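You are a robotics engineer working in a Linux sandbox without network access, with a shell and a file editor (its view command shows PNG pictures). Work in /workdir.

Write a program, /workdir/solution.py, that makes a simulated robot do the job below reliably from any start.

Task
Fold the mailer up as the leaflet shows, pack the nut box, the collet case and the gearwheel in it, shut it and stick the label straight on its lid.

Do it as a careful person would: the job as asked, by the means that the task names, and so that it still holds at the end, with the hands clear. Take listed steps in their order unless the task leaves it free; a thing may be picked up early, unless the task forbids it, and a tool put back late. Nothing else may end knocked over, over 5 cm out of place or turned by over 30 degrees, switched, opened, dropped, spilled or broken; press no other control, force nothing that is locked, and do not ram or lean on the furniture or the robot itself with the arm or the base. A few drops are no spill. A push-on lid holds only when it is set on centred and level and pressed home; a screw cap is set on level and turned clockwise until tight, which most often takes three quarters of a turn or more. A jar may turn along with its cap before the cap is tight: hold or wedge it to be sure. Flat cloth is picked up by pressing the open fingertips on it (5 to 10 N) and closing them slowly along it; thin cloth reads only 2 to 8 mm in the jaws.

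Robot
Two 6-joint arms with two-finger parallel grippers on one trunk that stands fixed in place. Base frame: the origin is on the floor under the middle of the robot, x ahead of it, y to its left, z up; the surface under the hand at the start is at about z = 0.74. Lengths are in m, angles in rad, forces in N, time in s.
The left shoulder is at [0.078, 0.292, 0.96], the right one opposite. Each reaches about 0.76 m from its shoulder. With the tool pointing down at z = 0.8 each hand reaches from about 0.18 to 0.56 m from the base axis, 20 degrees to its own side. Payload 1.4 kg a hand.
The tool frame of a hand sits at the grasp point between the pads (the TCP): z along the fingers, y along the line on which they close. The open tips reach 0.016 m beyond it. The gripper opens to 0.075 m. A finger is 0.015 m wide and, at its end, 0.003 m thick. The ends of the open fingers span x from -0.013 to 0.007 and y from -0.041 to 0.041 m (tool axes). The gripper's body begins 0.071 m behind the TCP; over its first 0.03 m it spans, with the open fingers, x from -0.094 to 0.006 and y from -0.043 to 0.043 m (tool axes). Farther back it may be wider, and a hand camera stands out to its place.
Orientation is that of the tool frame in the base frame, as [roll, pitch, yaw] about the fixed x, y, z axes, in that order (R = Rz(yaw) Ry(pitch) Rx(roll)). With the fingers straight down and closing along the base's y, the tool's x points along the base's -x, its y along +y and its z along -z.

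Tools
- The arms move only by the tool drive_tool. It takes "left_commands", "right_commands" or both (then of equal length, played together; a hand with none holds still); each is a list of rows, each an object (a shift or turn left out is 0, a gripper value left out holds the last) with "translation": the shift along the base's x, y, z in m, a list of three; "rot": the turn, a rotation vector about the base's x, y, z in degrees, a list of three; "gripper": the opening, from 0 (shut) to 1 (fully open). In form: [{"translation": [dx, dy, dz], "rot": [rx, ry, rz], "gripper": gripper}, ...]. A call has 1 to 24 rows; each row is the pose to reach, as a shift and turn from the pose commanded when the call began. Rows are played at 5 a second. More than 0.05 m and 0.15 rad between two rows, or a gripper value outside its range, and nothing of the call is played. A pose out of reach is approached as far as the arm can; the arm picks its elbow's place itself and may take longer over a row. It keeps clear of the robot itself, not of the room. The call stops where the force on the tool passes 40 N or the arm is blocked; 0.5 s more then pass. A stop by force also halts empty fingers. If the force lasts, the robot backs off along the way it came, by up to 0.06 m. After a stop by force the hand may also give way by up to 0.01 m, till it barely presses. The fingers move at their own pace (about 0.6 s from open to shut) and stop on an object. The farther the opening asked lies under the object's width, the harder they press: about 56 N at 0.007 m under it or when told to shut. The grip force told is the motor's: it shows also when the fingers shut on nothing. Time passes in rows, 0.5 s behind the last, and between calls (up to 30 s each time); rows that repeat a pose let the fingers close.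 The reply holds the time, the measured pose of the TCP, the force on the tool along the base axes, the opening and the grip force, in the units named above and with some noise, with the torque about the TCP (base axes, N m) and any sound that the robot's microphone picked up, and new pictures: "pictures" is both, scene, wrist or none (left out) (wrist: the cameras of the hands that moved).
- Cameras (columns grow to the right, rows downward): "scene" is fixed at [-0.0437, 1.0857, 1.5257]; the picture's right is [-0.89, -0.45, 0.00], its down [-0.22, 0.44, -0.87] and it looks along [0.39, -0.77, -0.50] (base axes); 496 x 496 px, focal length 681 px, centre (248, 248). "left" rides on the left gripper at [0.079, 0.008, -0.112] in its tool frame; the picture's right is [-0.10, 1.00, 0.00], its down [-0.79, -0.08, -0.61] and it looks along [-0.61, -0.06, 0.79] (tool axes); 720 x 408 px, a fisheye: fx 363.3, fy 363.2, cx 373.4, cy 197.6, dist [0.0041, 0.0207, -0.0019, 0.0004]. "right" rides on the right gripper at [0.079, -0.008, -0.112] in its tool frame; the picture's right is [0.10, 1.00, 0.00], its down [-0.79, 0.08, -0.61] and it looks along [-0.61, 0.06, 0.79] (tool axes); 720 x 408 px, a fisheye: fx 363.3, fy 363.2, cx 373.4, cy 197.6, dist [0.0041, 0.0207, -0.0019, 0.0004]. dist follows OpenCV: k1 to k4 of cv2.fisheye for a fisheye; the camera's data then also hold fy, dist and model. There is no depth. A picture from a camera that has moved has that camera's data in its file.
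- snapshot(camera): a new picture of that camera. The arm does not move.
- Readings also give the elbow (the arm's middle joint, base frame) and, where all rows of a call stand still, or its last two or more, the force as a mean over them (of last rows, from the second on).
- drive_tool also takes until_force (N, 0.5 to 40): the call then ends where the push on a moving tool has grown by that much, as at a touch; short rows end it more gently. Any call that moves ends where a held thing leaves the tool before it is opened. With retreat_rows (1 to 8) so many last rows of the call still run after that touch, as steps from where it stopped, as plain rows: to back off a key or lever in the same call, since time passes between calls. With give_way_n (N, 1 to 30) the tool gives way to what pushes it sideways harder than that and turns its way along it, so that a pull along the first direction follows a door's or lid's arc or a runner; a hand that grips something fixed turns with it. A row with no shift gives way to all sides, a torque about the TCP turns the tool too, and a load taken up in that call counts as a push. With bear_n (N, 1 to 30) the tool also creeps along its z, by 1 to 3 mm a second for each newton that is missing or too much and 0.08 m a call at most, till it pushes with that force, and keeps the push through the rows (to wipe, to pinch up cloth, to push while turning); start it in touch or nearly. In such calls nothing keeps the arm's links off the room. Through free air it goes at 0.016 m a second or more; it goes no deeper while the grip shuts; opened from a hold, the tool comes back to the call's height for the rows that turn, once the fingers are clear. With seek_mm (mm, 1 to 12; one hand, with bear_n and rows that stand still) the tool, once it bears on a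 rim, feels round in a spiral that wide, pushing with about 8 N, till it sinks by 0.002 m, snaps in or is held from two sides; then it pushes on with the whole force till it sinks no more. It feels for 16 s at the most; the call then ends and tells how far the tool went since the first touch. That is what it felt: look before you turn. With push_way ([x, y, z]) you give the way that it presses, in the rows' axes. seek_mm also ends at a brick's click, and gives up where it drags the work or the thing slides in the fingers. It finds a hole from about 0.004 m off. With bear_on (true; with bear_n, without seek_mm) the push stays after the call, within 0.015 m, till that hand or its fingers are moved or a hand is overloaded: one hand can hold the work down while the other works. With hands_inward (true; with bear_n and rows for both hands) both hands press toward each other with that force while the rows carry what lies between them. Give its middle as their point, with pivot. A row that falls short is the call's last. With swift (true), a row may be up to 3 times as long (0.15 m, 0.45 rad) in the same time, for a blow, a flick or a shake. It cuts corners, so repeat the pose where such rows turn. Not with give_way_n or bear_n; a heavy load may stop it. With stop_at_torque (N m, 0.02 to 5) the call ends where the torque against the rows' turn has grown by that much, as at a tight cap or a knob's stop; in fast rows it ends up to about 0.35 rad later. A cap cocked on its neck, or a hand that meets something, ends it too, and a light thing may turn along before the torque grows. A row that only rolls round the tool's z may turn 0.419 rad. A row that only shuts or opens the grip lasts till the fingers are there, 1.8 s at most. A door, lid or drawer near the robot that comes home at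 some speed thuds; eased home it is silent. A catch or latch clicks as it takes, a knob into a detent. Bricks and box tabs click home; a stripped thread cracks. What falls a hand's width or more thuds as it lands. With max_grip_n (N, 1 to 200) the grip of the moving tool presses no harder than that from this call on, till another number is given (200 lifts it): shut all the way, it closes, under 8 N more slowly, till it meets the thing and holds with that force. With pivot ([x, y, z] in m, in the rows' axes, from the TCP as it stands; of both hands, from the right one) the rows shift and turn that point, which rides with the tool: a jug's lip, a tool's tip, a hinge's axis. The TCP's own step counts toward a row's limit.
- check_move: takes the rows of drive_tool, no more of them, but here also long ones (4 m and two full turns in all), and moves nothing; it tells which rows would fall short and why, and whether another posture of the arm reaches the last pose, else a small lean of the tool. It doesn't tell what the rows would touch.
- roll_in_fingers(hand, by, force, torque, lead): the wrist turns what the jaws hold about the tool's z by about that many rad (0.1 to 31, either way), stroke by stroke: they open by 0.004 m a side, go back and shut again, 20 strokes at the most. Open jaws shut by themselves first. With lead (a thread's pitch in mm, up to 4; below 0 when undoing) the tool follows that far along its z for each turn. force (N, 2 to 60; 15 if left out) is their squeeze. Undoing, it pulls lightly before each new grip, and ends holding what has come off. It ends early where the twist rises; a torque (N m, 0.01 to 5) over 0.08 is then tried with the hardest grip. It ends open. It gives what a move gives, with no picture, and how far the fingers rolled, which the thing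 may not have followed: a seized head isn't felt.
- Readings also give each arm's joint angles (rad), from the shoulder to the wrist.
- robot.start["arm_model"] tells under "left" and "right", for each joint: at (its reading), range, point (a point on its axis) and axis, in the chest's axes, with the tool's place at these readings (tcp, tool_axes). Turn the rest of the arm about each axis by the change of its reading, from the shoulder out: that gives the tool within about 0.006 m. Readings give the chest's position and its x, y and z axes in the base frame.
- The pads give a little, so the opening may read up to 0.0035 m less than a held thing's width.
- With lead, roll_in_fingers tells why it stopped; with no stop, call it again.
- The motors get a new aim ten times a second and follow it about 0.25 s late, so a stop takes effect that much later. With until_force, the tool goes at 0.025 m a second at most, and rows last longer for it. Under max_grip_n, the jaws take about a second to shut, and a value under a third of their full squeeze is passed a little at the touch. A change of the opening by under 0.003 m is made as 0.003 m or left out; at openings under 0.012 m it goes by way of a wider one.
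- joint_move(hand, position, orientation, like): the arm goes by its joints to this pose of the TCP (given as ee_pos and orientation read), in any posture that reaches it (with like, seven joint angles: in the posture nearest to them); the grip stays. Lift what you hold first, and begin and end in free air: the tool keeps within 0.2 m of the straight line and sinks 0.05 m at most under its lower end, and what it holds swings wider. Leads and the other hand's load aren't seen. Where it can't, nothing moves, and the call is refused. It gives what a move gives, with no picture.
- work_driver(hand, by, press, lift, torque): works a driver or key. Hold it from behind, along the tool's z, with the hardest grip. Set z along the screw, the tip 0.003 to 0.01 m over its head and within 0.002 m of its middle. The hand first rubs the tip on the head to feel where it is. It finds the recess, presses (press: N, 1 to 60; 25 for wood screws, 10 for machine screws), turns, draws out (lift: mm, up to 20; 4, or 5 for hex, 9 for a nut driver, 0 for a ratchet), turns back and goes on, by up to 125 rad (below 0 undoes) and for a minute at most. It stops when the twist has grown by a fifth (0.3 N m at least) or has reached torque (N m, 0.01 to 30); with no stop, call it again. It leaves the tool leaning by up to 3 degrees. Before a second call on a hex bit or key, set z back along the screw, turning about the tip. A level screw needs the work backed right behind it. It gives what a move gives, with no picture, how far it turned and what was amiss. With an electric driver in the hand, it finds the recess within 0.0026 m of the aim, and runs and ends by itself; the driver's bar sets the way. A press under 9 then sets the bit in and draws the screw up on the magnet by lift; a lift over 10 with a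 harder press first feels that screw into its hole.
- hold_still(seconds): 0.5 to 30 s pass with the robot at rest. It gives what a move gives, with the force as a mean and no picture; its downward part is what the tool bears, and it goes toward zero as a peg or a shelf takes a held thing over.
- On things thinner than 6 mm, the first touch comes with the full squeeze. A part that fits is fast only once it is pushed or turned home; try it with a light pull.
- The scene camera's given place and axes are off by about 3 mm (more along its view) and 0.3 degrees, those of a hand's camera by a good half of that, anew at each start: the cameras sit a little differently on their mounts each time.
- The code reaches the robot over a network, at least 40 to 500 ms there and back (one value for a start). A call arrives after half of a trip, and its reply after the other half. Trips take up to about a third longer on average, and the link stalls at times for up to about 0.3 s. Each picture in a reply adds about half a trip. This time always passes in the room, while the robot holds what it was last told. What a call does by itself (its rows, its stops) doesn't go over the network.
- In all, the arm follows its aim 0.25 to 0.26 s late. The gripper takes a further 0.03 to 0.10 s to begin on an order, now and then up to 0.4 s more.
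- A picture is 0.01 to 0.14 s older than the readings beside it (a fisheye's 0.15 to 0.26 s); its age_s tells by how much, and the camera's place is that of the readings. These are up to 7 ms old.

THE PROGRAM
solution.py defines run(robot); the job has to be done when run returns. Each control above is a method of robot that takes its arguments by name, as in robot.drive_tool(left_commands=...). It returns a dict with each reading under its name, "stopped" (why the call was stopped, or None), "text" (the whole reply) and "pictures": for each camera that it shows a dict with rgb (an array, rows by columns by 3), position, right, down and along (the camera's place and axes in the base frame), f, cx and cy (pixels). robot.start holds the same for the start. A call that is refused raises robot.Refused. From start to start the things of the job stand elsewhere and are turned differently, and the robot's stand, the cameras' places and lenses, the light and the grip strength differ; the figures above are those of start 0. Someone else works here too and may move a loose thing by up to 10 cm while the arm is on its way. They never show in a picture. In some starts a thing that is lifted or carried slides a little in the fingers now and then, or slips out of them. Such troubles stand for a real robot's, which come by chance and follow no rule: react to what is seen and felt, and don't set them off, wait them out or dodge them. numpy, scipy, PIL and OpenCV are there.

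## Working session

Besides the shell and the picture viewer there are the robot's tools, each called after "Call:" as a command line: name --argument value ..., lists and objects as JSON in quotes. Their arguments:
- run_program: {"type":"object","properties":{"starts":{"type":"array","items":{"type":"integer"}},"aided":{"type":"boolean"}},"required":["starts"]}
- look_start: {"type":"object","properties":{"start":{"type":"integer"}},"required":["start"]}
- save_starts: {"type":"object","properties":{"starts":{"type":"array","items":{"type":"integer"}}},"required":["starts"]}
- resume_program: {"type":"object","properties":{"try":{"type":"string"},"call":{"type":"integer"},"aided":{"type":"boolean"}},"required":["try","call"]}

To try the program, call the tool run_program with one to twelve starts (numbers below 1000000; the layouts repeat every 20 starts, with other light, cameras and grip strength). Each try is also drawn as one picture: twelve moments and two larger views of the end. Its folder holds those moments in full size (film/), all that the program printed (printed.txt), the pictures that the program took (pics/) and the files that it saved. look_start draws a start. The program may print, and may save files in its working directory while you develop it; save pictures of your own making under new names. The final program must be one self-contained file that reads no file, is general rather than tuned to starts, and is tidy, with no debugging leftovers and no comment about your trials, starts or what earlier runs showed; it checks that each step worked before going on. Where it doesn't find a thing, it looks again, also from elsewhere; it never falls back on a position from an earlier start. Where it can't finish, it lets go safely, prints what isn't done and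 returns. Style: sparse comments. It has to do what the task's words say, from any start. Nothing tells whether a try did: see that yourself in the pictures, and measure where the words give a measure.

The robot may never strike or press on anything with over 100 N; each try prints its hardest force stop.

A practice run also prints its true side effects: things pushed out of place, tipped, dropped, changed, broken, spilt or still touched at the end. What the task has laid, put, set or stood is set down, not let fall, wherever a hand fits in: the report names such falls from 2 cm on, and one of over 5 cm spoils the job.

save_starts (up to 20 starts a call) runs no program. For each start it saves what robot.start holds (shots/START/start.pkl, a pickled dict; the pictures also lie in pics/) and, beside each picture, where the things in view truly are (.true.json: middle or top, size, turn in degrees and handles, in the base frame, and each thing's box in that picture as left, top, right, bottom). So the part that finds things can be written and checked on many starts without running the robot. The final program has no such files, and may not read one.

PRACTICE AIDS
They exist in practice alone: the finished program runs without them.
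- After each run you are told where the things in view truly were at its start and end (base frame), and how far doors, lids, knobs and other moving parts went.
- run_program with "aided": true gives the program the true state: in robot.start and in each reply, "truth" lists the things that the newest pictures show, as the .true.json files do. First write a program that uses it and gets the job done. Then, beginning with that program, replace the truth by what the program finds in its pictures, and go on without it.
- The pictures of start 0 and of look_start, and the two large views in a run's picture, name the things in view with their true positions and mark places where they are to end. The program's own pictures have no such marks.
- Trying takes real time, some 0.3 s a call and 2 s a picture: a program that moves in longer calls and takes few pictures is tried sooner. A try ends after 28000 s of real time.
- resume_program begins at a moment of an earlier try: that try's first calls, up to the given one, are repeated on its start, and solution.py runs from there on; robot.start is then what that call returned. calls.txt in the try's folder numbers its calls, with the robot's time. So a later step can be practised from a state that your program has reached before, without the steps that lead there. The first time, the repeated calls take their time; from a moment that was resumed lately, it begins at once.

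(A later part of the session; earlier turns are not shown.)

Call:
run_program --starts '[62,70,72,76,77,68,61,63,66,69,75,78]' --aided true

```text
start 62: the program ran to its end; ended at 2586 s after 1006 calls; force stops 0; side effects: none; picture: runs/125_start62/film.png
truly, at the start (base frame, m): mailer middle [0.296, -0.203, 0.741], turned -60.0 degrees; nut box middle [0.288, 0.187, 0.748], turned -130.0 degrees; mailer inside top [0.299, -0.201, 0.743], turned -60.0 degrees; collet case middle [0.292, 0.31, 0.748], turned -179.0 degrees; gearwheel middle [0.255, 0.098, 0.748], turned 174.0 degrees; label middle [0.46, -0.38, 0.806], turned -90.0 degrees; mailer back wall middle [0.368, -0.161, 0.741], turned to -0.0 degrees (shut 90.0, open 0.0); mailer right back ear middle [0.418, -0.25, 0.741], turned to 0.0 degrees (shut 90.0, open 0.0); mailer right outer wall middle [0.354, -0.303, 0.741], turned to -0.0 degrees (shut 90.0, open 0.0); mailer front wall middle [0.223, -0.245, 0.741], turned to 0.0 degrees (shut 90.0, open 0.0); mailer lid middle [0.439, -0.119, 0.741], turned to -0.0 degrees (shut 90.0, open 0.0); mailer right wall top middle [0.372, -0.334, 0.741], turned to -0.0 degrees (shut 90.0, open 0.0); mailer left back ear middle [0.315, -0.073, 0.741], turned to 0.0 degrees (shut 90.0, open 0.0); mailer right front ear middle [0.276, -0.333, 0.741], turned to -0.0 degrees (shut 90.0, open 0.0); mailer right lid wing middle [0.487, -0.202, 0.741], turned to 0.0 degrees (shut 90.0, open 0.0); mailer left outer wall middle [0.237, -0.103, 0.741], turned to -0.0 degrees (shut 90.0, open 0.0)
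truly, at the end (base frame, m): mailer middle [0.518, -0.163, 0.741], turned -78.0 degrees; collet case middle [0.514, -0.19, 0.751], turned -176.0 degrees; gearwheel middle [0.499, -0.137, 0.768], turned -105.0 degrees; label middle [0.525, -0.155, 0.847], turned -77.0 degrees; mailer left lid wing middle [0.514, -0.066, 0.84], turned to -4.9 degrees (shut 90.0, open 0.0); mailer left wall top middle [0.502, -0.084, 0.806], turned to 93.3 degrees (shut 90.0, open 0.0); mailer left outer wall middle [0.501, -0.081, 0.774], turned to 89.6 degrees (shut 90.0, open 0.0); mailer left inner wall middle [0.503, -0.088, 0.774], turned to 86.1 degrees (shut 90.0, open 0.0); mailer tuck flap middle [0.472, -0.173, 0.856], turned to 73.5 degrees (shut 90.0, open 0.0); mailer lid middle [0.533, -0.16, 0.839], turned to 49.8 degrees (shut 90.0, open 0.0); mailer front wall middle [0.469, -0.173, 0.774], turned to 91.0 degrees (shut 90.0, open 0.0); mailer back wall middle [0.569, -0.152, 0.774], turned to 89.4 degrees (shut 90.0, open 0.0); mailer right lid wing middle [0.532, -0.234, 0.821], turned to 88.8 degrees (shut 90.0, open 0.0); mailer right wall top middle [0.535, -0.241, 0.807], turned to 88.9 degrees (shut 90.0, open 0.0); mailer right inner wall middle [0.534, -0.238, 0.775], turned to 90.4 degrees (shut 90.0, open 0.0); leaflet middle [0.518, 0.215, 0.873], turned -86.0 degrees
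truly, parts that move: mailer back wall turns from 90 (shut) to 0 (open) degrees: -0 at the start, -0 to 142.4 on the way, 89.4 at the end; mailer right back ear turns from 90 (shut) to 0 (open) degrees: 0 at the start, -12.8 to 141.3 on the way, 89.4 at the end; mailer right outer wall turns from 90 (shut) to 0 (open) degrees: -0 at the start, -0 to 90.4 on the way, 89.6 at the end; mailer front wall turns from 90 (shut) to 0 (open) degrees: 0 at the start, 0 to 142.7 on the way, 91 at the end; mailer lid turns from 90 (shut) to 0 (open) degrees: -0 at the start, -14.6 to 86.4 on the way, 49.8 at the end; mailer right wall top turns from 90 (shut) to 0 (open) degrees: -0 at the start, -0 to 91.3 on the way, 88.9 at the end; mailer left back ear turns from 90 (shut) to 0 (open) degrees: 0 at the start, -12.8 to 143.9 on the way, 89.4 at the end; mailer right front ear turns from 90 (shut) to 0 (open) degrees: -0 at the start, -17.5 to 134 on the way, 89.4 at the end
NOT DONE sticking the label on t2586 troubles 5

start 70: the program ran to its end; ended at 1925 s after 767 calls; force stops 1, the hardest at 40 N; side effects: spares box right side is still touched; spares box right inner is still touched; spares box right dust is still touched; spares box right roll is still touched; picture: runs/125_start70/film.png
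truly, at the start (base frame, m): mailer middle [0.282, 0.015, 0.741], turned -116.0 degrees; nut box middle [0.24, 0.485, 0.748], turned -72.0 degrees; mailer inside top [0.286, 0.013, 0.743], turned -116.0 degrees; collet case middle [0.284, 0.281, 0.748], turned -121.0 degrees; gearwheel middle [0.379, 0.378, 0.748], turned 174.0 degrees; label middle [0.46, -0.23, 0.806], turned -90.0 degrees; mailer back wall middle [0.358, -0.023, 0.741], turned to -0.0 degrees (shut 90.0, open 0.0); mailer front wall middle [0.207, 0.052, 0.741], turned to 0.0 degrees (shut 90.0, open 0.0); mailer right outer wall middle [0.231, -0.089, 0.741], turned to -0.0 degrees (shut 90.0, open 0.0); mailer right back ear middle [0.311, -0.114, 0.741], turned to 0.0 degrees (shut 90.0, open 0.0); mailer right front ear middle [0.163, -0.041, 0.741], turned to -0.0 degrees (shut 90.0, open 0.0); leaflet middle [0.536, 0.361, 0.873], turned -88.0 degrees; mailer right wall top middle [0.215, -0.122, 0.741], turned to -0.0 degrees (shut 90.0, open 0.0); mailer left outer wall middle [0.333, 0.119, 0.741], turned to -0.0 degrees (shut 90.0, open 0.0); mailer left back ear middle [0.402, 0.07, 0.741], turned to 0.0 degrees (shut 90.0, open 0.0); mailer left front ear middle [0.254, 0.143, 0.741], turned to -0.0 degrees (shut 90.0, open 0.0)
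truly, at the end (base frame, m): mailer middle [0.376, -0.095, 0.741], turned -88.0 degrees; nut box middle [0.24, 0.485, 0.748], turned -72.0 degrees; mailer inside top [0.38, -0.095, 0.743], turned -88.0 degrees; collet case middle [0.258, 0.353, 0.748], turned 111.0 degrees; gearwheel middle [0.379, 0.378, 0.748], turned 174.0 degrees; label middle [0.46, -0.23, 0.805], turned -90.0 degrees; mailer right outer wall middle [0.38, -0.178, 0.774], turned to 90.4 degrees (shut 90.0, open 0.0); mailer right inner wall middle [0.379, -0.172, 0.775], turned to 88.6 degrees (shut 90.0, open 0.0); mailer right wall top middle [0.379, -0.175, 0.806], turned to 91.9 degrees (shut 90.0, open 0.0); mailer right front ear middle [0.35, -0.176, 0.773], turned to 89.9 degrees (shut 90.0, open 0.0); mailer back wall middle [0.429, -0.093, 0.774], turned to 87.7 degrees (shut 90.0, open 0.0); mailer right lid wing middle [0.437, -0.189, 0.856], turned to 2.9 degrees (shut 90.0, open 0.0); mailer front wall middle [0.325, -0.097, 0.774], turned to 89.5 degrees (shut 90.0, open 0.0); mailer lid middle [0.435, -0.093, 0.856], turned to -2.8 degrees (shut 90.0, open 0.0); mailer left front ear middle [0.344, -0.014, 0.773], turned to 84.7 degrees (shut 90.0, open 0.0); mailer left back ear middle [0.403, -0.012, 0.773], turned to 85.1 degrees (shut 90.0, open 0.0)
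truly, parts that move: mailer back wall turns from 90 (shut) to 0 (open) degrees: -0 at the start, -0 to 142 on the way, 87.7 at the end; mailer front wall turns from 90 (shut) to 0 (open) degrees: 0 at the start, 0 to 142.8 on the way, 89.5 at the end; mailer right outer wall turns from 90 (shut) to 0 (open) degrees: -0 at the start, -0 to 90.4 on the way, 90.4 at the end; mailer right back ear turns from 90 (shut) to 0 (open) degrees: 0 at the start, -11.9 to 148.3 on the way, 89.9 at the end; mailer right front ear turns from 90 (shut) to 0 (open) degrees: -0 at the start, -17.7 to 133.2 on the way, 89.9 at the end; mailer right wall top turns from 90 (shut) to 0 (open) degrees: -0 at the start, -0.3 to 91.9 on the way, 91.9 at the end; mailer left outer wall turns from 90 (shut) to 0 (open) degrees: -0 at the start, -0 to 0.6 on the way, -0 at the end; mailer left back ear turns from 90 (shut) to 0 (open) degrees: 0 at the start, -8.2 to 144.3 on the way, 85.1 at the end
NOT DONE folding the left side t1924 troubles 1

start 72: the program ran to its end; ended at 1909 s after 734 calls; force stops 0; side effects: none; picture: runs/125_start72/film.png
truly, at the start (base frame, m): mailer middle [0.333, 0.018, 0.741], turned -110.0 degrees; nut box middle [0.424, 0.475, 0.748], turned 154.0 degrees; mailer inside top [0.337, 0.016, 0.743], turned -110.0 degrees; collet case middle [0.297, 0.32, 0.748], turned -47.0 degrees; gearwheel middle [0.412, 0.383, 0.748], turned -168.0 degrees; label middle [0.51, -0.18, 0.806], turned -90.0 degrees; mailer right front ear middle [0.221, -0.05, 0.741], turned to -0.0 degrees (shut 90.0, open 0.0); mailer front wall middle [0.255, 0.046, 0.741], turned to 0.0 degrees (shut 90.0, open 0.0); mailer right outer wall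 middle [0.294, -0.091, 0.741], turned to -0.0 degrees (shut 90.0, open 0.0); mailer right wall top middle [0.282, -0.125, 0.741], turned to -0.0 degrees (shut 90.0, open 0.0); mailer left front ear middle [0.291, 0.142, 0.741], turned to -0.0 degrees (shut 90.0, open 0.0); mailer left inner wall middle [0.397, 0.193, 0.741], turned to -0.0 degrees (shut 90.0, open 0.0); mailer right inner wall middle [0.27, -0.158, 0.741], turned to -0.0 degrees (shut 90.0, open 0.0); mailer right back ear middle [0.376, -0.107, 0.741], turned to 0.0 degrees (shut 90.0, open 0.0); mailer back wall middle [0.413, -0.011, 0.741], turned to -0.0 degrees (shut 90.0, open 0.0); mailer left wall top middle [0.385, 0.16, 0.741], turned to -0.0 degrees (shut 90.0, open 0.0)
truly, at the end (base frame, m): label middle [0.386, 0.034, 0.806], turned -89.0 degrees; mailer right wall top middle [0.388, -0.05, 0.807], turned to 89.7 degrees (shut 90.0, open 0.0); mailer left wall top middle [0.385, 0.111, 0.807], turned to 89.4 degrees (shut 90.0, open 0.0); mailer right outer wall middle [0.388, -0.053, 0.774], turned to 89.6 degrees (shut 90.0, open 0.0); mailer left outer wall middle [0.385, 0.114, 0.774], turned to 89.6 degrees (shut 90.0, open 0.0); mailer right lid wing middle [0.39, -0.041, 0.78], turned to 92.1 degrees (shut 90.0, open 0.0); mailer right inner wall middle [0.388, -0.046, 0.775], turned to 89.6 degrees (shut 90.0, open 0.0); mailer left inner wall middle [0.385, 0.107, 0.775], turned to 89.9 degrees (shut 90.0, open 0.0); mailer left lid wing middle [0.387, 0.101, 0.78], turned to 93.4 degrees (shut 90.0, open 0.0); red gear guard middle [0.29, -0.484, 0.765], turned -90.0 degrees; mailer lid middle [0.387, 0.03, 0.804], turned to 91.5 degrees (shut 90.0, open 0.0); leaflet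 middle [0.584, 0.405, 0.873], turned -90.0 degrees; mailer front wall middle [0.335, 0.029, 0.774], turned to 89.2 degrees (shut 90.0, open 0.0); mailer tuck flap middle [0.338, 0.03, 0.773], turned to 88.1 degrees (shut 90.0, open 0.0); motor module middle [0.19, -0.481, 0.766], turned -90.0 degrees; mailer back wall middle [0.437, 0.031, 0.774], turned to 91.2 degrees (shut 90.0, open 0.0)
truly, parts that move: mailer right front ear turns from 90 (shut) to 0 (open) degrees: -0 at the start, -16.5 to 135.4 on the way, 89.4 at the end; mailer front wall turns from 90 (shut) to 0 (open) degrees: 0 at the start, 0 to 142.3 on the way, 89.2 at the end; mailer right outer wall turns from 90 (shut) to 0 (open) degrees: -0 at the start, -0 to 90.4 on the way, 89.6 at the end; mailer right wall top turns from 90 (shut) to 0 (open) degrees: -0 at the start, -0 to 91.8 on the way, 89.7 at the end; mailer left front ear turns from 90 (shut) to 0 (open) degrees: -0 at the start, -16.3 to 141.9 on the way, 89.4 at the end; mailer left inner wall turns from 90 (shut) to 0 (open) degrees: -0 at the start, -0 to 154.4 on the way, 89.9 at the end; mailer right inner wall turns from 90 (shut) to 0 (open) degrees: -0 at the start, -0 to 154.4 on the way, 89.6 at the end; mailer right back ear turns from 90 (shut) to 0 (open) degrees: 0 at the start, -19.5 to 142 on the way, 89.4 at the end
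finished t1909 troubles 0

start 76: the program ran to its end; ended at 1814 s after 706 calls; force stops 0; side effects: none; picture: runs/125_start76/film.png
truly, at the start (base frame, m): mailer middle [0.442, -0.062, 0.741], turned -111.0 degrees; nut box middle [0.468, 0.281, 0.748], turned -126.0 degrees; mailer inside top [0.446, -0.063, 0.743], turned -111.0 degrees; collet case middle [0.407, 0.162, 0.748], turned 119.0 degrees; gearwheel middle [0.429, 0.388, 0.748], turned 144.0 degrees; label middle [0.61, -0.28, 0.806], turned -90.0 degrees; mailer right front ear middle [0.328, -0.128, 0.741], turned to -0.0 degrees (shut 90.0, open 0.0); mailer front wall middle [0.364, -0.032, 0.741], turned to 0.0 degrees (shut 90.0, open 0.0); mailer right outer wall middle [0.4, -0.17, 0.741], turned to -0.0 degrees (shut 90.0, open 0.0); mailer right wall top middle [0.387, -0.203, 0.741], turned to -0.0 degrees (shut 90.0, open 0.0); mailer right inner wall middle [0.374, -0.236, 0.741], turned to -0.0 degrees (shut 90.0, open 0.0); mailer left front ear middle [0.402, 0.064, 0.741], turned to -0.0 degrees (shut 90.0, open 0.0); mailer right back ear middle [0.482, -0.187, 0.741], turned to 0.0 degrees (shut 90.0, open 0.0); mailer left inner wall middle [0.51, 0.112, 0.741], turned to -0.0 degrees (shut 90.0, open 0.0); mailer left wall top middle [0.497, 0.08, 0.741], turned to -0.0 degrees (shut 90.0, open 0.0); mailer back wall middle [0.521, -0.092, 0.741], turned to -0.0 degrees (shut 90.0, open 0.0)
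truly, at the end (base frame, m): label middle [0.397, -0.04, 0.806], turned -90.0 degrees; mailer left wall top middle [0.395, 0.036, 0.807], turned to 81.4 degrees (shut 90.0, open 0.0); mailer right wall top middle [0.396, -0.125, 0.807], turned to 89.3 degrees (shut 90.0, open 0.0); mailer left outer wall middle [0.395, 0.039, 0.774], turned to 89.6 degrees (shut 90.0, open 0.0); mailer right outer wall middle [0.396, -0.128, 0.774], turned to 89.6 degrees (shut 90.0, open 0.0); mailer left inner wall middle [0.395, 0.032, 0.776], turned to 97.9 degrees (shut 90.0, open 0.0); mailer right inner wall middle [0.396, -0.121, 0.775], turned to 90.0 degrees (shut 90.0, open 0.0); mailer right lid wing middle [0.398, -0.115, 0.78], turned to 92.3 degrees (shut 90.0, open 0.0); mailer left lid wing middle [0.396, 0.025, 0.781], turned to 95.4 degrees (shut 90.0, open 0.0); mailer lid middle [0.396, -0.044, 0.804], turned to 91.5 degrees (shut 90.0, open 0.0); mailer front wall middle [0.343, -0.045, 0.774], turned to 89.2 degrees (shut 90.0, open 0.0); mailer tuck flap middle [0.346, -0.045, 0.773], turned to 88.1 degrees (shut 90.0, open 0.0); red gear guard middle [0.39, -0.585, 0.765], turned -90.0 degrees; motor module middle [0.29, -0.581, 0.766], turned -90.0 degrees; mailer back wall middle [0.446, -0.044, 0.774], turned to 91.2 degrees (shut 90.0, open 0.0); leaflet middle [0.684, 0.305, 0.873], turned -90.0 degrees
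truly, parts that move: mailer right front ear turns from 90 (shut) to 0 (open) degrees: -0 at the start, -15.1 to 134.8 on the way, 89.4 at the end; mailer front wall turns from 90 (shut) to 0 (open) degrees: 0 at the start, 0 to 141.9 on the way, 89.2 at the end; mailer right outer wall turns from 90 (shut) to 0 (open) degrees: -0 at the start, -0 to 90.4 on the way, 89.6 at the end; mailer right wall top turns from 90 (shut) to 0 (open) degrees: -0 at the start, -0 to 92 on the way, 89.3 at the end; mailer right inner wall turns from 90 (shut) to 0 (open) degrees: -0 at the start, -0 to 154.2 on the way, 90 at the end; mailer left front ear turns from 90 (shut) to 0 (open) degrees: -0 at the start, -14.4 to 137.9 on the way, 89.5 at the end; mailer right back ear turns from 90 (shut) to 0 (open) degrees: 0 at the start, -0.5 to 143.8 on the way, 89.4 at the end; mailer left inner wall turns from 90 (shut) to 0 (open) degrees: -0 at the start, -0 to 154.4 on the way, 97.9 at the end
finished t1814 troubles 0

start 77: the program ran to its end; ended at 2124 s after 792 calls; force stops 0; side effects: none; picture: runs/125_start77/film.png
truly, at the start (base frame, m): mailer middle [0.286, -0.083, 0.741], turned -90.0 degrees; nut box middle [0.355, 0.318, 0.748], turned -62.0 degrees; mailer inside top [0.29, -0.083, 0.743], turned -90.0 degrees; collet case middle [0.208, 0.142, 0.748], turned -105.0 degrees; gearwheel middle [0.31, 0.182, 0.748], turned -172.0 degrees; label middle [0.46, -0.33, 0.806], turned -90.0 degrees; mailer left inner wall middle [0.287, 0.103, 0.741], turned to -0.0 degrees (shut 90.0, open 0.0); mailer left wall top middle [0.287, 0.068, 0.741], turned to -0.0 degrees (shut 90.0, open 0.0); mailer back wall middle [0.37, -0.084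, 0.741], turned to -0.0 degrees (shut 90.0, open 0.0); mailer right outer wall middle [0.285, -0.199, 0.741], turned to -0.0 degrees (shut 90.0, open 0.0); mailer right back ear middle [0.368, -0.186, 0.741], turned to 0.0 degrees (shut 90.0, open 0.0); mailer left outer wall middle [0.287, 0.033, 0.741], turned to -0.0 degrees (shut 90.0, open 0.0); mailer front wall middle [0.203, -0.083, 0.741], turned to 0.0 degrees (shut 90.0, open 0.0); mailer right wall top middle [0.285, -0.235, 0.741], turned to -0.0 degrees (shut 90.0, open 0.0); mailer left back ear middle [0.369, 0.019, 0.741], turned to 0.0 degrees (shut 90.0, open 0.0); mailer right front ear middle [0.203, -0.185, 0.741], turned to -0.0 degrees (shut 90.0, open 0.0)
truly, at the end (base frame, m): mailer middle [0.382, -0.162, 0.741], turned -89.0 degrees; label middle [0.383, -0.161, 0.806], turned -88.0 degrees; mailer right wall top middle [0.384, -0.242, 0.807], turned to 88.7 degrees (shut 90.0, open 0.0); mailer left wall top middle [0.38, -0.081, 0.807], turned to 87.9 degrees (shut 90.0, open 0.0); mailer left front ear middle [0.35, -0.082, 0.773], turned to 89.4 degrees (shut 90.0, open 0.0); mailer right outer wall middle [0.384, -0.245, 0.774], turned to 89.6 degrees (shut 90.0, open 0.0); mailer left outer wall middle [0.38, -0.078, 0.774], turned to 89.6 degrees (shut 90.0, open 0.0); mailer right lid wing middle [0.385, -0.234, 0.78], turned to 89.1 degrees (shut 90.0, open 0.0); mailer left lid wing middle [0.382, -0.09, 0.78], turned to 90.4 degrees (shut 90.0, open 0.0); mailer right inner wall middle [0.383, -0.238, 0.775], turned to 90.6 degrees (shut 90.0, open 0.0); mailer left inner wall middle [0.38, -0.085, 0.775], turned to 91.5 degrees (shut 90.0, open 0.0); red gear guard middle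 [0.24, -0.634, 0.765], turned -90.0 degrees; leaflet middle [0.526, 0.26, 0.873], turned -94.0 degrees; mailer lid middle [0.382, -0.162, 0.804], turned to 91.5 degrees (shut 90.0, open 0.0); mailer front wall middle [0.33, -0.163, 0.774], turned to 89.2 degrees (shut 90.0, open 0.0); mailer tuck flap middle [0.333, -0.163, 0.773], turned to 88.1 degrees (shut 90.0, open 0.0)
truly, parts that move: mailer left inner wall turns from 90 (shut) to 0 (open) degrees: -0 at the start, -0 to 154.4 on the way, 91.5 at the end; mailer left wall top turns from 90 (shut) to 0 (open) degrees: -0 at the start, -0.1 to 89.1 on the way, 87.9 at the end; mailer back wall turns from 90 (shut) to 0 (open) degrees: -0 at the start, -0 to 143.2 on the way, 91.2 at the end; mailer right outer wall turns from 90 (shut) to 0 (open) degrees: -0 at the start, -0.4 to 90.4 on the way, 89.6 at the end; mailer right back ear turns from 90 (shut) to 0 (open) degrees: 0 at the start, -14.5 to 142 on the way, 89.5 at the end; mailer left outer wall turns from 90 (shut) to 0 (open) degrees: -0 at the start, -0 to 90.4 on the way, 89.6 at the end; mailer front wall turns from 90 (shut) to 0 (open) degrees: 0 at the start, 0 to 137.2 on the way, 89.2 at the end; mailer right wall top turns from 90 (shut) to 0 (open) degrees: -0 at the start, -0 to 91.5 on the way, 88.7 at the end
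finished t2124 troubles 0

start 68: the program ran to its end; ended at 1906 s after 757 calls; force stops 0; side effects: none; picture: runs/125_start68/film.png
truly, at the start (base frame, m): mailer middle [0.376, -0.141, 0.741], turned -81.0 degrees; nut box middle [0.44, 0.167, 0.748], turned -107.0 degrees; mailer inside top [0.38, -0.14, 0.743], turned -81.0 degrees; collet case middle [0.338, 0.378, 0.748], turned -127.0 degrees; gearwheel middle [0.311, 0.197, 0.748], turned -37.0 degrees; label middle [0.51, -0.33, 0.806], turned -90.0 degrees; mailer front wall middle [0.293, -0.154, 0.741], turned to 0.0 degrees (shut 90.0, open 0.0); mailer right front ear middle [0.31, -0.255, 0.741], turned to -0.0 degrees (shut 90.0, open 0.0); mailer right outer wall middle [0.394, -0.255, 0.741], turned to -0.0 degrees (shut 90.0, open 0.0); mailer left inner wall middle [0.346, 0.043, 0.741], turned to -0.0 degrees (shut 90.0, open 0.0); mailer right wall top middle [0.4, -0.291, 0.741], turned to -0.0 degrees (shut 90.0, open 0.0); mailer back wall middle [0.459, -0.128, 0.741], turned to -0.0 degrees (shut 90.0, open 0.0); mailer left wall top middle [0.352, 0.009, 0.741], turned to -0.0 degrees (shut 90.0, open 0.0); mailer right back ear middle [0.473, -0.229, 0.741], turned to 0.0 degrees (shut 90.0, open 0.0); mailer left front ear middle [0.278, -0.053, 0.741], turned to -0.0 degrees (shut 90.0, open 0.0); mailer right inner wall middle [0.405, -0.325, 0.741], turned to -0.0 degrees (shut 90.0, open 0.0)
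truly, at the end (base frame, m): label middle [0.372, -0.115, 0.806], turned -89.0 degrees; mailer left wall top middle [0.379, -0.037, 0.807], turned to 88.3 degrees (shut 90.0, open 0.0); mailer right wall top middle [0.377, -0.198, 0.807], turned to 89.6 degrees (shut 90.0, open 0.0); mailer left outer wall middle [0.38, -0.034, 0.774], turned to 89.6 degrees (shut 90.0, open 0.0); mailer right outer wall middle [0.377, -0.201, 0.774], turned to 89.6 degrees (shut 90.0, open 0.0); mailer left inner wall middle [0.379, -0.041, 0.775], turned to 91.0 degrees (shut 90.0, open 0.0); mailer right lid wing middle [0.379, -0.19, 0.78], turned to 89.1 degrees (shut 90.0, open 0.0); mailer right inner wall middle [0.377, -0.194, 0.775], turned to 89.8 degrees (shut 90.0, open 0.0); red gear guard middle [0.29, -0.635, 0.765], turned -90.0 degrees; leaflet middle [0.584, 0.255, 0.873], turned -90.0 degrees; mailer lid middle [0.378, -0.117, 0.804], turned to 91.5 degrees (shut 90.0, open 0.0); mailer front wall middle [0.326, -0.117, 0.774], turned to 89.2 degrees (shut 90.0, open 0.0); mailer tuck flap middle [0.329, -0.117, 0.773], turned to 88.1 degrees (shut 90.0, open 0.0); motor module middle [0.19, -0.631, 0.766], turned -90.0 degrees; mailer back wall middle [0.429, -0.118, 0.774], turned to 91.2 degrees (shut 90.0, open 0.0); spindle gear middle [0.4, -0.693, 0.767], turned 0.0 degrees
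truly, parts that move: mailer front wall turns from 90 (shut) to 0 (open) degrees: 0 at the start, 0 to 135.2 on the way, 89.2 at the end; mailer right front ear turns from 90 (shut) to 0 (open) degrees: -0 at the start, -1.1 to 136.5 on the way, 89.4 at the end; mailer right outer wall turns from 90 (shut) to 0 (open) degrees: -0 at the start, -0.3 to 90.4 on the way, 89.6 at the end; mailer left inner wall turns from 90 (shut) to 0 (open) degrees: -0 at the start, -0.1 to 154.4 on the way, 91 at the end; mailer right wall top turns from 90 (shut) to 0 (open) degrees: -0 at the start, -0 to 91.8 on the way, 89.6 at the end; mailer back wall turns from 90 (shut) to 0 (open) degrees: -0 at the start, -0 to 148.4 on the way, 91.2 at the end; mailer left wall top turns from 90 (shut) to 0 (open) degrees: -0 at the start, -0.1 to 89.9 on the way, 88.3 at the end; mailer right back ear turns from 90 (shut) to 0 (open) degrees: 0 at the start, -27.9 to 140.8 on the way, 89.4 at the end
finished t1906 troubles 0

start 61: the program ran to its end; ended at 2008 s after 779 calls; force stops 0; side effects: none; picture: runs/125_start61/film.png
truly, at the start (base frame, m): mailer middle [0.35, -0.121, 0.741], turned -98.0 degrees; nut box middle [0.367, 0.202, 0.748], turned -23.0 degrees; mailer inside top [0.354, -0.122, 0.743], turned -98.0 degrees; collet case middle [0.317, 0.358, 0.748], turned 49.0 degrees; gearwheel middle [0.278, 0.154, 0.748], turned -135.0 degrees; label middle [0.51, -0.33, 0.806], turned -90.0 degrees; mailer front wall middle [0.268, -0.109, 0.741], turned to 0.0 degrees (shut 90.0, open 0.0); mailer right front ear middle [0.254, -0.211, 0.741], turned to -0.0 degrees (shut 90.0, open 0.0); mailer right outer wall middle [0.334, -0.236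, 0.741], turned to -0.0 degrees (shut 90.0, open 0.0); mailer back wall middle [0.434, -0.133, 0.741], turned to -0.0 degrees (shut 90.0, open 0.0); mailer right wall top middle [0.329, -0.271, 0.741], turned to -0.0 degrees (shut 90.0, open 0.0); mailer left front ear middle [0.283, -0.008, 0.741], turned to -0.0 degrees (shut 90.0, open 0.0); mailer left inner wall middle [0.376, 0.064, 0.741], turned to -0.0 degrees (shut 90.0, open 0.0); mailer right back ear middle [0.418, -0.234, 0.741], turned to 0.0 degrees (shut 90.0, open 0.0); mailer left outer wall middle [0.366, -0.006, 0.741], turned to -0.0 degrees (shut 90.0, open 0.0); mailer left wall top middle [0.371, 0.029, 0.741], turned to -0.0 degrees (shut 90.0, open 0.0)
truly, at the end (base frame, m): label middle [0.392, -0.128, 0.806], turned -88.0 degrees; mailer right wall top middle [0.393, -0.212, 0.807], turned to 88.9 degrees (shut 90.0, open 0.0); mailer left wall top middle [0.389, -0.051, 0.807], turned to 85.2 degrees (shut 90.0, open 0.0); mailer right outer wall middle [0.393, -0.215, 0.774], turned to 89.6 degrees (shut 90.0, open 0.0); mailer left outer wall middle [0.389, -0.048, 0.774], turned to 89.6 degrees (shut 90.0, open 0.0); mailer right lid wing middle [0.395, -0.203, 0.78], turned to 89.7 degrees (shut 90.0, open 0.0); mailer right inner wall middle [0.393, -0.208, 0.775], turned to 90.4 degrees (shut 90.0, open 0.0); mailer left inner wall middle [0.389, -0.055, 0.775], turned to 94.2 degrees (shut 90.0, open 0.0); mailer left lid wing middle [0.391, -0.06, 0.78], turned to 91.0 degrees (shut 90.0, open 0.0); red gear guard middle [0.29, -0.634, 0.765], turned -90.0 degrees; mailer lid middle [0.391, -0.131, 0.804], turned to 91.5 degrees (shut 90.0, open 0.0); leaflet middle [0.589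, 0.254, 0.873], turned -92.0 degrees; mailer front wall middle [0.339, -0.133, 0.774], turned to 89.2 degrees (shut 90.0, open 0.0); mailer tuck flap middle [0.342, -0.133, 0.773], turned to 88.1 degrees (shut 90.0, open 0.0); motor module middle [0.19, -0.631, 0.766], turned -90.0 degrees; mailer back wall middle [0.442, -0.13, 0.774], turned to 91.2 degrees (shut 90.0, open 0.0)
truly, parts that move: mailer front wall turns from 90 (shut) to 0 (open) degrees: 0 at the start, 0 to 144.2 on the way, 89.2 at the end; mailer right front ear turns from 90 (shut) to 0 (open) degrees: -0 at the start, -21.6 to 134.3 on the way, 89.4 at the end; mailer right outer wall turns from 90 (shut) to 0 (open) degrees: -0 at the start, -0 to 90.4 on the way, 89.6 at the end; mailer back wall turns from 90 (shut) to 0 (open) degrees: -0 at the start, -0 to 143.3 on the way, 91.2 at the end; mailer right wall top turns from 90 (shut) to 0 (open) degrees: -0 at the start, -0 to 91.4 on the way, 88.9 at the end; mailer left front ear turns from 90 (shut) to 0 (open) degrees: -0 at the start, -21.6 to 138.9 on the way, 89.4 at the end; mailer left inner wall turns from 90 (shut) to 0 (open) degrees: -0 at the start, -0 to 154.4 on the way, 94.2 at the end; mailer right back ear turns from 90 (shut) to 0 (open) degrees: 0 at the start, -14.7 to 142.4 on the way, 89.4 at the end
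finished t2008 troubles 1

start 63: the program ran to its end; ended at 1837 s after 722 calls; force stops 0; side effects: none; picture: runs/125_start63/film.png
truly, at the start (base frame, m): mailer middle [0.411, -0.057, 0.741], turned -88.0 degrees; nut box middle [0.427, 0.218, 0.748], turned 173.0 degrees; mailer inside top [0.415, -0.056, 0.743], turned -88.0 degrees; collet case middle [0.338, 0.32, 0.748], turned -30.0 degrees; gearwheel middle [0.333, 0.399, 0.748], turned -42.0 degrees; label middle [0.51, -0.28, 0.806], turned -90.0 degrees; mailer front wall middle [0.327, -0.059, 0.741], turned to 0.0 degrees (shut 90.0, open 0.0); mailer right front ear middle [0.331, -0.162, 0.741], turned to -0.0 degrees (shut 90.0, open 0.0); mailer right outer wall middle [0.414, -0.172, 0.741], turned to -0.0 degrees (shut 90.0, open 0.0); mailer right wall top middle [0.415, -0.208, 0.741], turned to -0.0 degrees (shut 90.0, open 0.0); mailer left inner wall middle [0.405, 0.13, 0.741], turned to -0.0 degrees (shut 90.0, open 0.0); mailer left front ear middle [0.325, 0.044, 0.741], turned to -0.0 degrees (shut 90.0, open 0.0); mailer right inner wall middle [0.416, -0.243, 0.741], turned to -0.0 degrees (shut 90.0, open 0.0); mailer left wall top middle [0.406, 0.095, 0.741], turned to -0.0 degrees (shut 90.0, open 0.0); mailer back wall middle [0.495, -0.054, 0.741], turned to -0.0 degrees (shut 90.0, open 0.0); mailer left outer wall middle [0.407, 0.059, 0.741], turned to -0.0 degrees (shut 90.0, open 0.0)
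truly, at the end (base frame, m): label middle [0.383, -0.069, 0.806], turned -91.0 degrees; mailer right wall top middle [0.382, -0.153, 0.807], turned to 89.4 degrees (shut 90.0, open 0.0); mailer left wall top middle [0.384, 0.007, 0.807], turned to 88.8 degrees (shut 90.0, open 0.0); mailer right outer wall middle [0.382, -0.157, 0.774], turned to 89.6 degrees (shut 90.0, open 0.0); mailer left outer wall middle [0.385, 0.01, 0.774], turned to 89.6 degrees (shut 90.0, open 0.0); mailer right lid wing middle [0.384, -0.146, 0.78], turned to 89.1 degrees (shut 90.0, open 0.0); mailer right inner wall middle [0.382, -0.15, 0.775], turned to 89.9 degrees (shut 90.0, open 0.0); mailer left lid wing middle [0.386, -0.001, 0.78], turned to 89.5 degrees (shut 90.0, open 0.0); mailer left inner wall middle [0.384, 0.003, 0.775], turned to 90.6 degrees (shut 90.0, open 0.0); red gear guard middle [0.29, -0.584, 0.765], turned -90.0 degrees; leaflet middle [0.585, 0.304, 0.873], turned -89.0 degrees; mailer lid middle [0.383, -0.073, 0.804], turned to 91.5 degrees (shut 90.0, open 0.0); mailer front wall middle [0.331, -0.072, 0.774], turned to 89.2 degrees (shut 90.0, open 0.0); mailer tuck flap middle [0.334, -0.072, 0.773], turned to 88.1 degrees (shut 90.0, open 0.0); motor module middle [0.19, -0.581, 0.766], turned -90.0 degrees; mailer back wall middle [0.434, -0.074, 0.774], turned to 91.2 degrees (shut 90.0, open 0.0)
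truly, parts that move: mailer front wall turns from 90 (shut) to 0 (open) degrees: 0 at the start, 0 to 140.4 on the way, 89.2 at the end; mailer right front ear turns from 90 (shut) to 0 (open) degrees: -0 at the start, -11.9 to 135.7 on the way, 89.4 at the end; mailer right outer wall turns from 90 (shut) to 0 (open) degrees: -0 at the start, -0.1 to 90.4 on the way, 89.6 at the end; mailer right wall top turns from 90 (shut) to 0 (open) degrees: -0 at the start, -0 to 91.6 on the way, 89.4 at the end; mailer left inner wall turns from 90 (shut) to 0 (open) degrees: -0 at the start, -0 to 154.7 on the way, 90.6 at the end; mailer left front ear turns from 90 (shut) to 0 (open) degrees: -0 at the start, -11.2 to 138.3 on the way, 89.4 at the end; mailer right inner wall turns from 90 (shut) to 0 (open) degrees: -0 at the start, -0 to 154.1 on the way, 89.9 at the end; mailer left wall top turns from 90 (shut) to 0 (open) degrees: -0 at the start, -1.2 to 90.4 on the way, 88.8 at the end
finished t1837 troubles 0

start 66: the program ran to its end; ended at 1804 s after 710 calls; force stops 0; side effects: none; picture: runs/125_start66/film.png
truly, at the start (base frame, m): mailer middle [0.452, -0.025, 0.741], turned -99.0 degrees; nut box middle [0.471, 0.337, 0.748], turned 110.0 degrees; mailer inside top [0.456, -0.025, 0.743], turned -99.0 degrees; collet case middle [0.377, 0.195, 0.748], turned -77.0 degrees; gearwheel middle [0.388, 0.279, 0.748], turned 157.0 degrees; label middle [0.61, -0.28, 0.806], turned -90.0 degrees; motor module middle [0.29, -0.581, 0.766], turned -90.0 degrees; red gear guard middle [0.39, -0.584, 0.765], turned -90.0 degrees; mailer left front ear middle [0.386, 0.089, 0.741], turned to -0.0 degrees (shut 90.0, open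 0.0); headstock middle [0.32, -0.675, 0.776], turned -90.0 degrees; mailer left wall top middle [0.475, 0.125, 0.741], turned to -0.0 degrees (shut 90.0, open 0.0); mailer left inner wall middle [0.48, 0.16, 0.741], turned to -0.0 degrees (shut 90.0, open 0.0); mailer left outer wall middle [0.47, 0.09, 0.741], turned to -0.0 degrees (shut 90.0, open 0.0); mailer front wall middle [0.369, -0.012, 0.741], turned to 0.0 degrees (shut 90.0, open 0.0); mailer right inner wall middle [0.423, -0.209, 0.741], turned to -0.0 degrees (shut 90.0, open 0.0); spindle gear middle [0.5, -0.643, 0.767], turned 0.0 degrees
truly, at the end (base frame, m): label middle [0.388, -0.042, 0.806], turned -88.0 degrees; mailer left wall top middle [0.385, 0.035, 0.807], turned to 84.1 degrees (shut 90.0, open 0.0); mailer right wall top middle [0.393, -0.125, 0.807], turned to 89.0 degrees (shut 90.0, open 0.0); mailer left outer wall middle [0.385, 0.039, 0.774], turned to 89.6 degrees (shut 90.0, open 0.0); mailer right outer wall middle [0.393, -0.128, 0.774], turned to 89.6 degrees (shut 90.0, open 0.0); mailer left lid wing middle [0.387, 0.028, 0.78], turned to 89.2 degrees (shut 90.0, open 0.0); mailer left inner wall middle [0.385, 0.032, 0.776], turned to 95.2 degrees (shut 90.0, open 0.0); mailer right lid wing middle [0.394, -0.116, 0.78], turned to 91.2 degrees (shut 90.0, open 0.0); mailer right inner wall middle [0.393, -0.121, 0.775], turned to 90.3 degrees (shut 90.0, open 0.0); mailer lid middle [0.389, -0.045, 0.804], turned to 91.5 degrees (shut 90.0, open 0.0); mailer front wall middle [0.337, -0.047, 0.774], turned to 89.2 degrees (shut 90.0, open 0.0); mailer tuck flap middle [0.34, -0.047, 0.773], turned to 88.1 degrees (shut 90.0, open 0.0); red gear guard middle [0.39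, -0.584, 0.765], turned -90.0 degrees; motor module middle [0.29, -0.581, 0.766], turned -90.0 degrees; mailer back wall middle [0.44, -0.042, 0.774], turned to 91.2 degrees (shut 90.0, open 0.0); leaflet middle [0.666, 0.301, 0.873], turned -89.0 degrees
truly, parts that move: mailer left front ear turns from 90 (shut) to 0 (open) degrees: -0 at the start, -17.5 to 141.4 on the way, 89.4 at the end; mailer left wall top turns from 90 (shut) to 0 (open) degrees: -0 at the start, -0.1 to 85.3 on the way, 84.1 at the end; mailer left inner wall turns from 90 (shut) to 0 (open) degrees: -0 at the start, -0 to 154.5 on the way, 95.2 at the end; mailer left outer wall turns from 90 (shut) to 0 (open) degrees: -0 at the start, -0 to 90.4 on the way, 89.6 at the end; mailer front wall turns from 90 (shut) to 0 (open) degrees: 0 at the start, 0 to 142.8 on the way, 89.2 at the end; mailer right inner wall turns from 90 (shut) to 0 (open) degrees: -0 at the start, -0 to 154.2 on the way, 90.3 at the end; mailer right wall top turns from 90 (shut) to 0 (open) degrees: -0 at the start, -0 to 91.2 on the way, 89 at the end; mailer right outer wall turns from 90 (shut) to 0 (open) degrees: -0 at the start, -0 to 90.4 on the way, 89.6 at the end
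finished t1804 troubles 0

start 69: the program ran to its end; ended at 1810 s after 720 calls; force stops 0; side effects: none; picture: runs/125_start69/film.png
truly, at the start (base frame, m): mailer middle [0.379, -0.086, 0.741], turned -84.0 degrees; nut box middle [0.446, 0.284, 0.748], turned 22.0 degrees; mailer inside top [0.383, -0.086, 0.743], turned -84.0 degrees; collet case middle [0.367, 0.377, 0.748], turned -94.0 degrees; gearwheel middle [0.305, 0.219, 0.748], turned -131.0 degrees; label middle [0.56, -0.28, 0.806], turned -90.0 degrees; mailer front wall middle [0.296, -0.095, 0.741], turned to 0.0 degrees (shut 90.0, open 0.0); mailer right front ear middle [0.308, -0.197, 0.741], turned to -0.0 degrees (shut 90.0, open 0.0); mailer right outer wall middle [0.392, -0.201, 0.741], turned to -0.0 degrees (shut 90.0, open 0.0); mailer left front ear middle [0.287, 0.007, 0.741], turned to -0.0 degrees (shut 90.0, open 0.0); mailer left outer wall middle [0.367, 0.029, 0.741], turned to -0.0 degrees (shut 90.0, open 0.0); mailer back wall middle [0.463, -0.077, 0.741], turned to -0.0 degrees (shut 90.0, open 0.0); mailer right wall top middle [0.395, -0.237, 0.741], turned to -0.0 degrees (shut 90.0, open 0.0); mailer right back ear middle [0.472, -0.179, 0.741], turned to 0.0 degrees (shut 90.0, open 0.0); mailer left wall top middle [0.364, 0.065, 0.741], turned to -0.0 degrees (shut 90.0, open 0.0); mailer right inner wall middle [0.399, -0.272, 0.741], turned to -0.0 degrees (shut 90.0, open 0.0)
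truly, at the end (base frame, m): label middle [0.384, -0.06, 0.806], turned -88.0 degrees; mailer left wall top middle [0.384, 0.017, 0.807], turned to 89.5 degrees (shut 90.0, open 0.0); mailer right wall top middle [0.39, -0.143, 0.807], turned to 89.4 degrees (shut 90.0, open 0.0); mailer left outer wall middle [0.384, 0.02, 0.774], turned to 89.6 degrees (shut 90.0, open 0.0); mailer right outer wall middle [0.39, -0.147, 0.774], turned to 89.6 degrees (shut 90.0, open 0.0); mailer left inner wall middle [0.384, 0.013, 0.775], turned to 89.9 degrees (shut 90.0, open 0.0); mailer right lid wing middle [0.391, -0.134, 0.78], turned to 91.3 degrees (shut 90.0, open 0.0); mailer right inner wall middle [0.389, -0.139, 0.775], turned to 90.0 degrees (shut 90.0, open 0.0); red gear guard middle [0.34, -0.585, 0.765], turned -90.0 degrees; mailer lid middle [0.387, -0.063, 0.804], turned to 91.5 degrees (shut 90.0, open 0.0); mailer front wall middle [0.335, -0.065, 0.774], turned to 89.2 degrees (shut 90.0, open 0.0); mailer tuck flap middle [0.338, -0.065, 0.773], turned to 88.1 degrees (shut 90.0, open 0.0); motor module middle [0.24, -0.581, 0.766], turned -90.0 degrees; mailer back wall middle [0.437, -0.061, 0.774], turned to 91.2 degrees (shut 90.0, open 0.0); leaflet middle [0.634, 0.293, 0.873], turned -91.0 degrees; headstock middle [0.269, -0.675, 0.776], turned -90.0 degrees
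truly, parts that move: mailer front wall turns from 90 (shut) to 0 (open) degrees: 0 at the start, -0.1 to 142.1 on the way, 89.2 at the end; mailer right front ear turns from 90 (shut) to 0 (open) degrees: -0 at the start, -15.9 to 133.5 on the way, 89.9 at the end; mailer right outer wall turns from 90 (shut) to 0 (open) degrees: -0 at the start, -0 to 90.4 on the way, 89.6 at the end; mailer left front ear turns from 90 (shut) to 0 (open) degrees: -0 at the start, -14.9 to 141.5 on the way, 89.4 at the end; mailer left outer wall turns from 90 (shut) to 0 (open) degrees: -0 at the start, -0 to 90.4 on the way, 89.6 at the end; mailer back wall turns from 90 (shut) to 0 (open) degrees: -0 at the start, -0 to 142.4 on the way, 91.2 at the end; mailer right wall top turns from 90 (shut) to 0 (open) degrees: -0 at the start, -0 to 91.7 on the way, 89.4 at the end; mailer right back ear turns from 90 (shut) to 0 (open) degrees: 0 at the start, -1.2 to 141.6 on the way, 89.4 at the end
finished t1810 troubles 0

start 75: the program ran to its end; ended at 1983 s after 758 calls; force stops 0; side effects: none; picture: runs/125_start75/film.png
truly, at the start (base frame, m): mailer middle [0.332, -0.126, 0.741], turned -81.0 degrees; nut box middle [0.331, 0.133, 0.748], turned 179.0 degrees; mailer inside top [0.336, -0.126, 0.743], turned -81.0 degrees; collet case middle [0.261, 0.178, 0.748], turned 99.0 degrees; gearwheel middle [0.347, 0.329, 0.748], turned 159.0 degrees; label middle [0.51, -0.33, 0.806], turned -90.0 degrees; mailer right outer wall middle [0.351, -0.241, 0.741], turned to -0.0 degrees (shut 90.0, open 0.0); mailer left inner wall middle [0.302, 0.058, 0.741], turned to -0.0 degrees (shut 90.0, open 0.0); mailer right back ear middle [0.43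, -0.214, 0.741], turned to 0.0 degrees (shut 90.0, open 0.0); mailer right wall top middle [0.356, -0.276, 0.741], turned to -0.0 degrees (shut 90.0, open 0.0); mailer back wall middle [0.415, -0.113, 0.741], turned to -0.0 degrees (shut 90.0, open 0.0); mailer right front ear middle [0.267, -0.241, 0.741], turned to -0.0 degrees (shut 90.0, open 0.0); mailer left wall top middle [0.308, 0.024, 0.741], turned to -0.0 degrees (shut 90.0, open 0.0); mailer front wall middle [0.249, -0.14, 0.741], turned to 0.0 degrees (shut 90.0, open 0.0); mailer right inner wall middle [0.362, -0.311, 0.741], turned to -0.0 degrees (shut 90.0, open 0.0); mailer left outer wall middle [0.313, -0.012, 0.741], turned to -0.0 degrees (shut 90.0, open 0.0)
truly, at the end (base frame, m): label middle [0.4, -0.136, 0.806], turned -88.0 degrees; mailer left wall top middle [0.399, -0.057, 0.807], turned to 90.0 degrees (shut 90.0, open 0.0); mailer right wall top middle [0.403, -0.217, 0.807], turned to 89.0 degrees (shut 90.0, open 0.0); mailer left outer wall middle [0.399, -0.054, 0.774], turned to 89.6 degrees (shut 90.0, open 0.0); mailer right outer wall middle [0.403, -0.221, 0.774], turned to 89.6 degrees (shut 90.0, open 0.0); mailer left inner wall middle [0.399, -0.061, 0.775], turned to 89.4 degrees (shut 90.0, open 0.0); mailer right lid wing middle [0.405, -0.209, 0.78], turned to 89.5 degrees (shut 90.0, open 0.0); mailer right inner wall middle [0.403, -0.213, 0.775], turned to 90.4 degrees (shut 90.0, open 0.0); red gear guard middle [0.29, -0.635, 0.765], turned -90.0 degrees; leaflet middle [0.56, 0.257, 0.873], turned -90.0 degrees; mailer lid middle [0.402, -0.137, 0.804], turned to 91.5 degrees (shut 90.0, open 0.0); mailer front wall middle [0.349, -0.138, 0.774], turned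 to 89.2 degrees (shut 90.0, open 0.0); mailer tuck flap middle [0.352, -0.138, 0.773], turned to 88.1 degrees (shut 90.0, open 0.0); motor module middle [0.19, -0.631, 0.766], turned -90.0 degrees; mailer back wall middle [0.452, -0.136, 0.774], turned to 91.2 degrees (shut 90.0, open 0.0); spindle gear middle [0.4, -0.693, 0.767], turned 0.0 degrees
truly, parts that move: mailer right outer wall turns from 90 (shut) to 0 (open) degrees: -0 at the start, -0 to 90.4 on the way, 89.6 at the end; mailer left inner wall turns from 90 (shut) to 0 (open) degrees: -0 at the start, -0 to 154.4 on the way, 89.4 at the end; mailer right back ear turns from 90 (shut) to 0 (open) degrees: 0 at the start, -16.3 to 143.9 on the way, 89.4 at the end; mailer right wall top turns from 90 (shut) to 0 (open) degrees: -0 at the start, -0 to 91.8 on the way, 89 at the end; mailer back wall turns from 90 (shut) to 0 (open) degrees: -0 at the start, -0 to 143.7 on the way, 91.2 at the end; mailer right front ear turns from 90 (shut) to 0 (open) degrees: -0 at the start, -19.2 to 135.7 on the way, 89.4 at the end; mailer left wall top turns from 90 (shut) to 0 (open) degrees: -0 at the start, -0.1 to 91.1 on the way, 90 at the end; mailer front wall turns from 90 (shut) to 0 (open) degrees: 0 at the start, -0.1 to 143.4 on the way, 89.2 at the end
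finished t1983 troubles 0

start 78: the program ran to its end; ended at 1903 s after 758 calls; force stops 0; side effects: none; picture: runs/125_start78/film.png
truly, at the start (base frame, m): mailer middle [0.308, -0.131, 0.741], turned -70.0 degrees; nut box middle [0.365, 0.209, 0.748], turned -102.0 degrees; mailer inside top [0.312, -0.13, 0.743], turned -70.0 degrees; collet case middle [0.43, 0.282, 0.748], turned -81.0 degrees; gearwheel middle [0.289, 0.256, 0.748], turned -105.0 degrees; label middle [0.51, -0.33, 0.806], turned -90.0 degrees; mailer front wall middle [0.229, -0.16, 0.741], turned to 0.0 degrees (shut 90.0, open 0.0); mailer left inner wall middle [0.244, 0.045, 0.741], turned to -0.0 degrees (shut 90.0, open 0.0); mailer back wall middle [0.387, -0.102, 0.741], turned to -0.0 degrees (shut 90.0, open 0.0); mailer left wall top middle [0.256, 0.012, 0.741], turned to -0.0 degrees (shut 90.0, open 0.0); mailer left outer wall middle [0.268, -0.022, 0.741], turned to -0.0 degrees (shut 90.0, open 0.0); mailer left back ear middle [0.35, -0.006, 0.741], turned to 0.0 degrees (shut 90.0, open 0.0); mailer right outer wall middle [0.347, -0.24, 0.741], turned to -0.0 degrees (shut 90.0, open 0.0); mailer left front ear middle [0.195, -0.063, 0.741], turned to -0.0 degrees (shut 90.0, open 0.0); mailer right front ear middle [0.265, -0.256, 0.741], turned to -0.0 degrees (shut 90.0, open 0.0); mailer right back ear middle [0.42, -0.199, 0.741], turned to 0.0 degrees (shut 90.0, open 0.0)
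truly, at the end (base frame, m): label middle [0.368, -0.116, 0.806], turned -89.0 degrees; mailer left wall top middle [0.369, -0.036, 0.807], turned to 85.5 degrees (shut 90.0, open 0.0); mailer right wall top middle [0.371, -0.197, 0.807], turned to 89.2 degrees (shut 90.0, open 0.0); mailer left outer wall middle [0.369, -0.033, 0.774], turned to 89.6 degrees (shut 90.0, open 0.0); mailer right outer wall middle [0.371, -0.2, 0.774], turned to 89.6 degrees (shut 90.0, open 0.0); mailer left lid wing middle [0.371, -0.045, 0.78], turned to 90.8 degrees (shut 90.0, open 0.0); mailer left inner wall middle [0.369, -0.04, 0.775], turned to 93.8 degrees (shut 90.0, open 0.0); mailer right lid wing middle [0.373, -0.189, 0.78], turned to 89.1 degrees (shut 90.0, open 0.0); mailer right inner wall middle [0.371, -0.193, 0.775], turned to 90.2 degrees (shut 90.0, open 0.0); red gear guard middle [0.29, -0.634, 0.765], turned -90.0 degrees; mailer lid middle [0.37, -0.116, 0.804], turned to 91.5 degrees (shut 90.0, open 0.0); leaflet middle [0.576, 0.257, 0.873], turned -92.0 degrees; mailer front wall middle [0.318, -0.117, 0.774], turned to 89.2 degrees (shut 90.0, open 0.0); mailer tuck flap middle [0.321, -0.117, 0.773], turned to 88.1 degrees (shut 90.0, open 0.0); motor module middle [0.19, -0.631, 0.766], turned -90.0 degrees; mailer back wall middle [0.421, -0.116, 0.774], turned to 91.2 degrees (shut 90.0, open 0.0)
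truly, parts that move: mailer front wall turns from 90 (shut) to 0 (open) degrees: 0 at the start, 0 to 134.9 on the way, 89.2 at the end; mailer left inner wall turns from 90 (shut) to 0 (open) degrees: -0 at the start, -0.1 to 154.6 on the way, 93.8 at the end; mailer back wall turns from 90 (shut) to 0 (open) degrees: -0 at the start, -0 to 146 on the way, 91.2 at the end; mailer left wall top turns from 90 (shut) to 0 (open) degrees: -0 at the start, -1.1 to 86 on the way, 85.5 at the end; mailer left outer wall turns from 90 (shut) to 0 (open) degrees: -0 at the start, -0.1 to 90.4 on the way, 89.6 at the end; mailer left back ear turns from 90 (shut) to 0 (open) degrees: 0 at the start, -22.5 to 142 on the way, 89.4 at the end; mailer right outer wall turns from 90 (shut) to 0 (open) degrees: -0 at the start, -2.2 to 90.4 on the way, 89.6 at the end; mailer left front ear turns from 90 (shut) to 0 (open) degrees: -0 at the start, -1.2 to 140 on the way, 89.4 at the end
finished t1903 troubles 0
```

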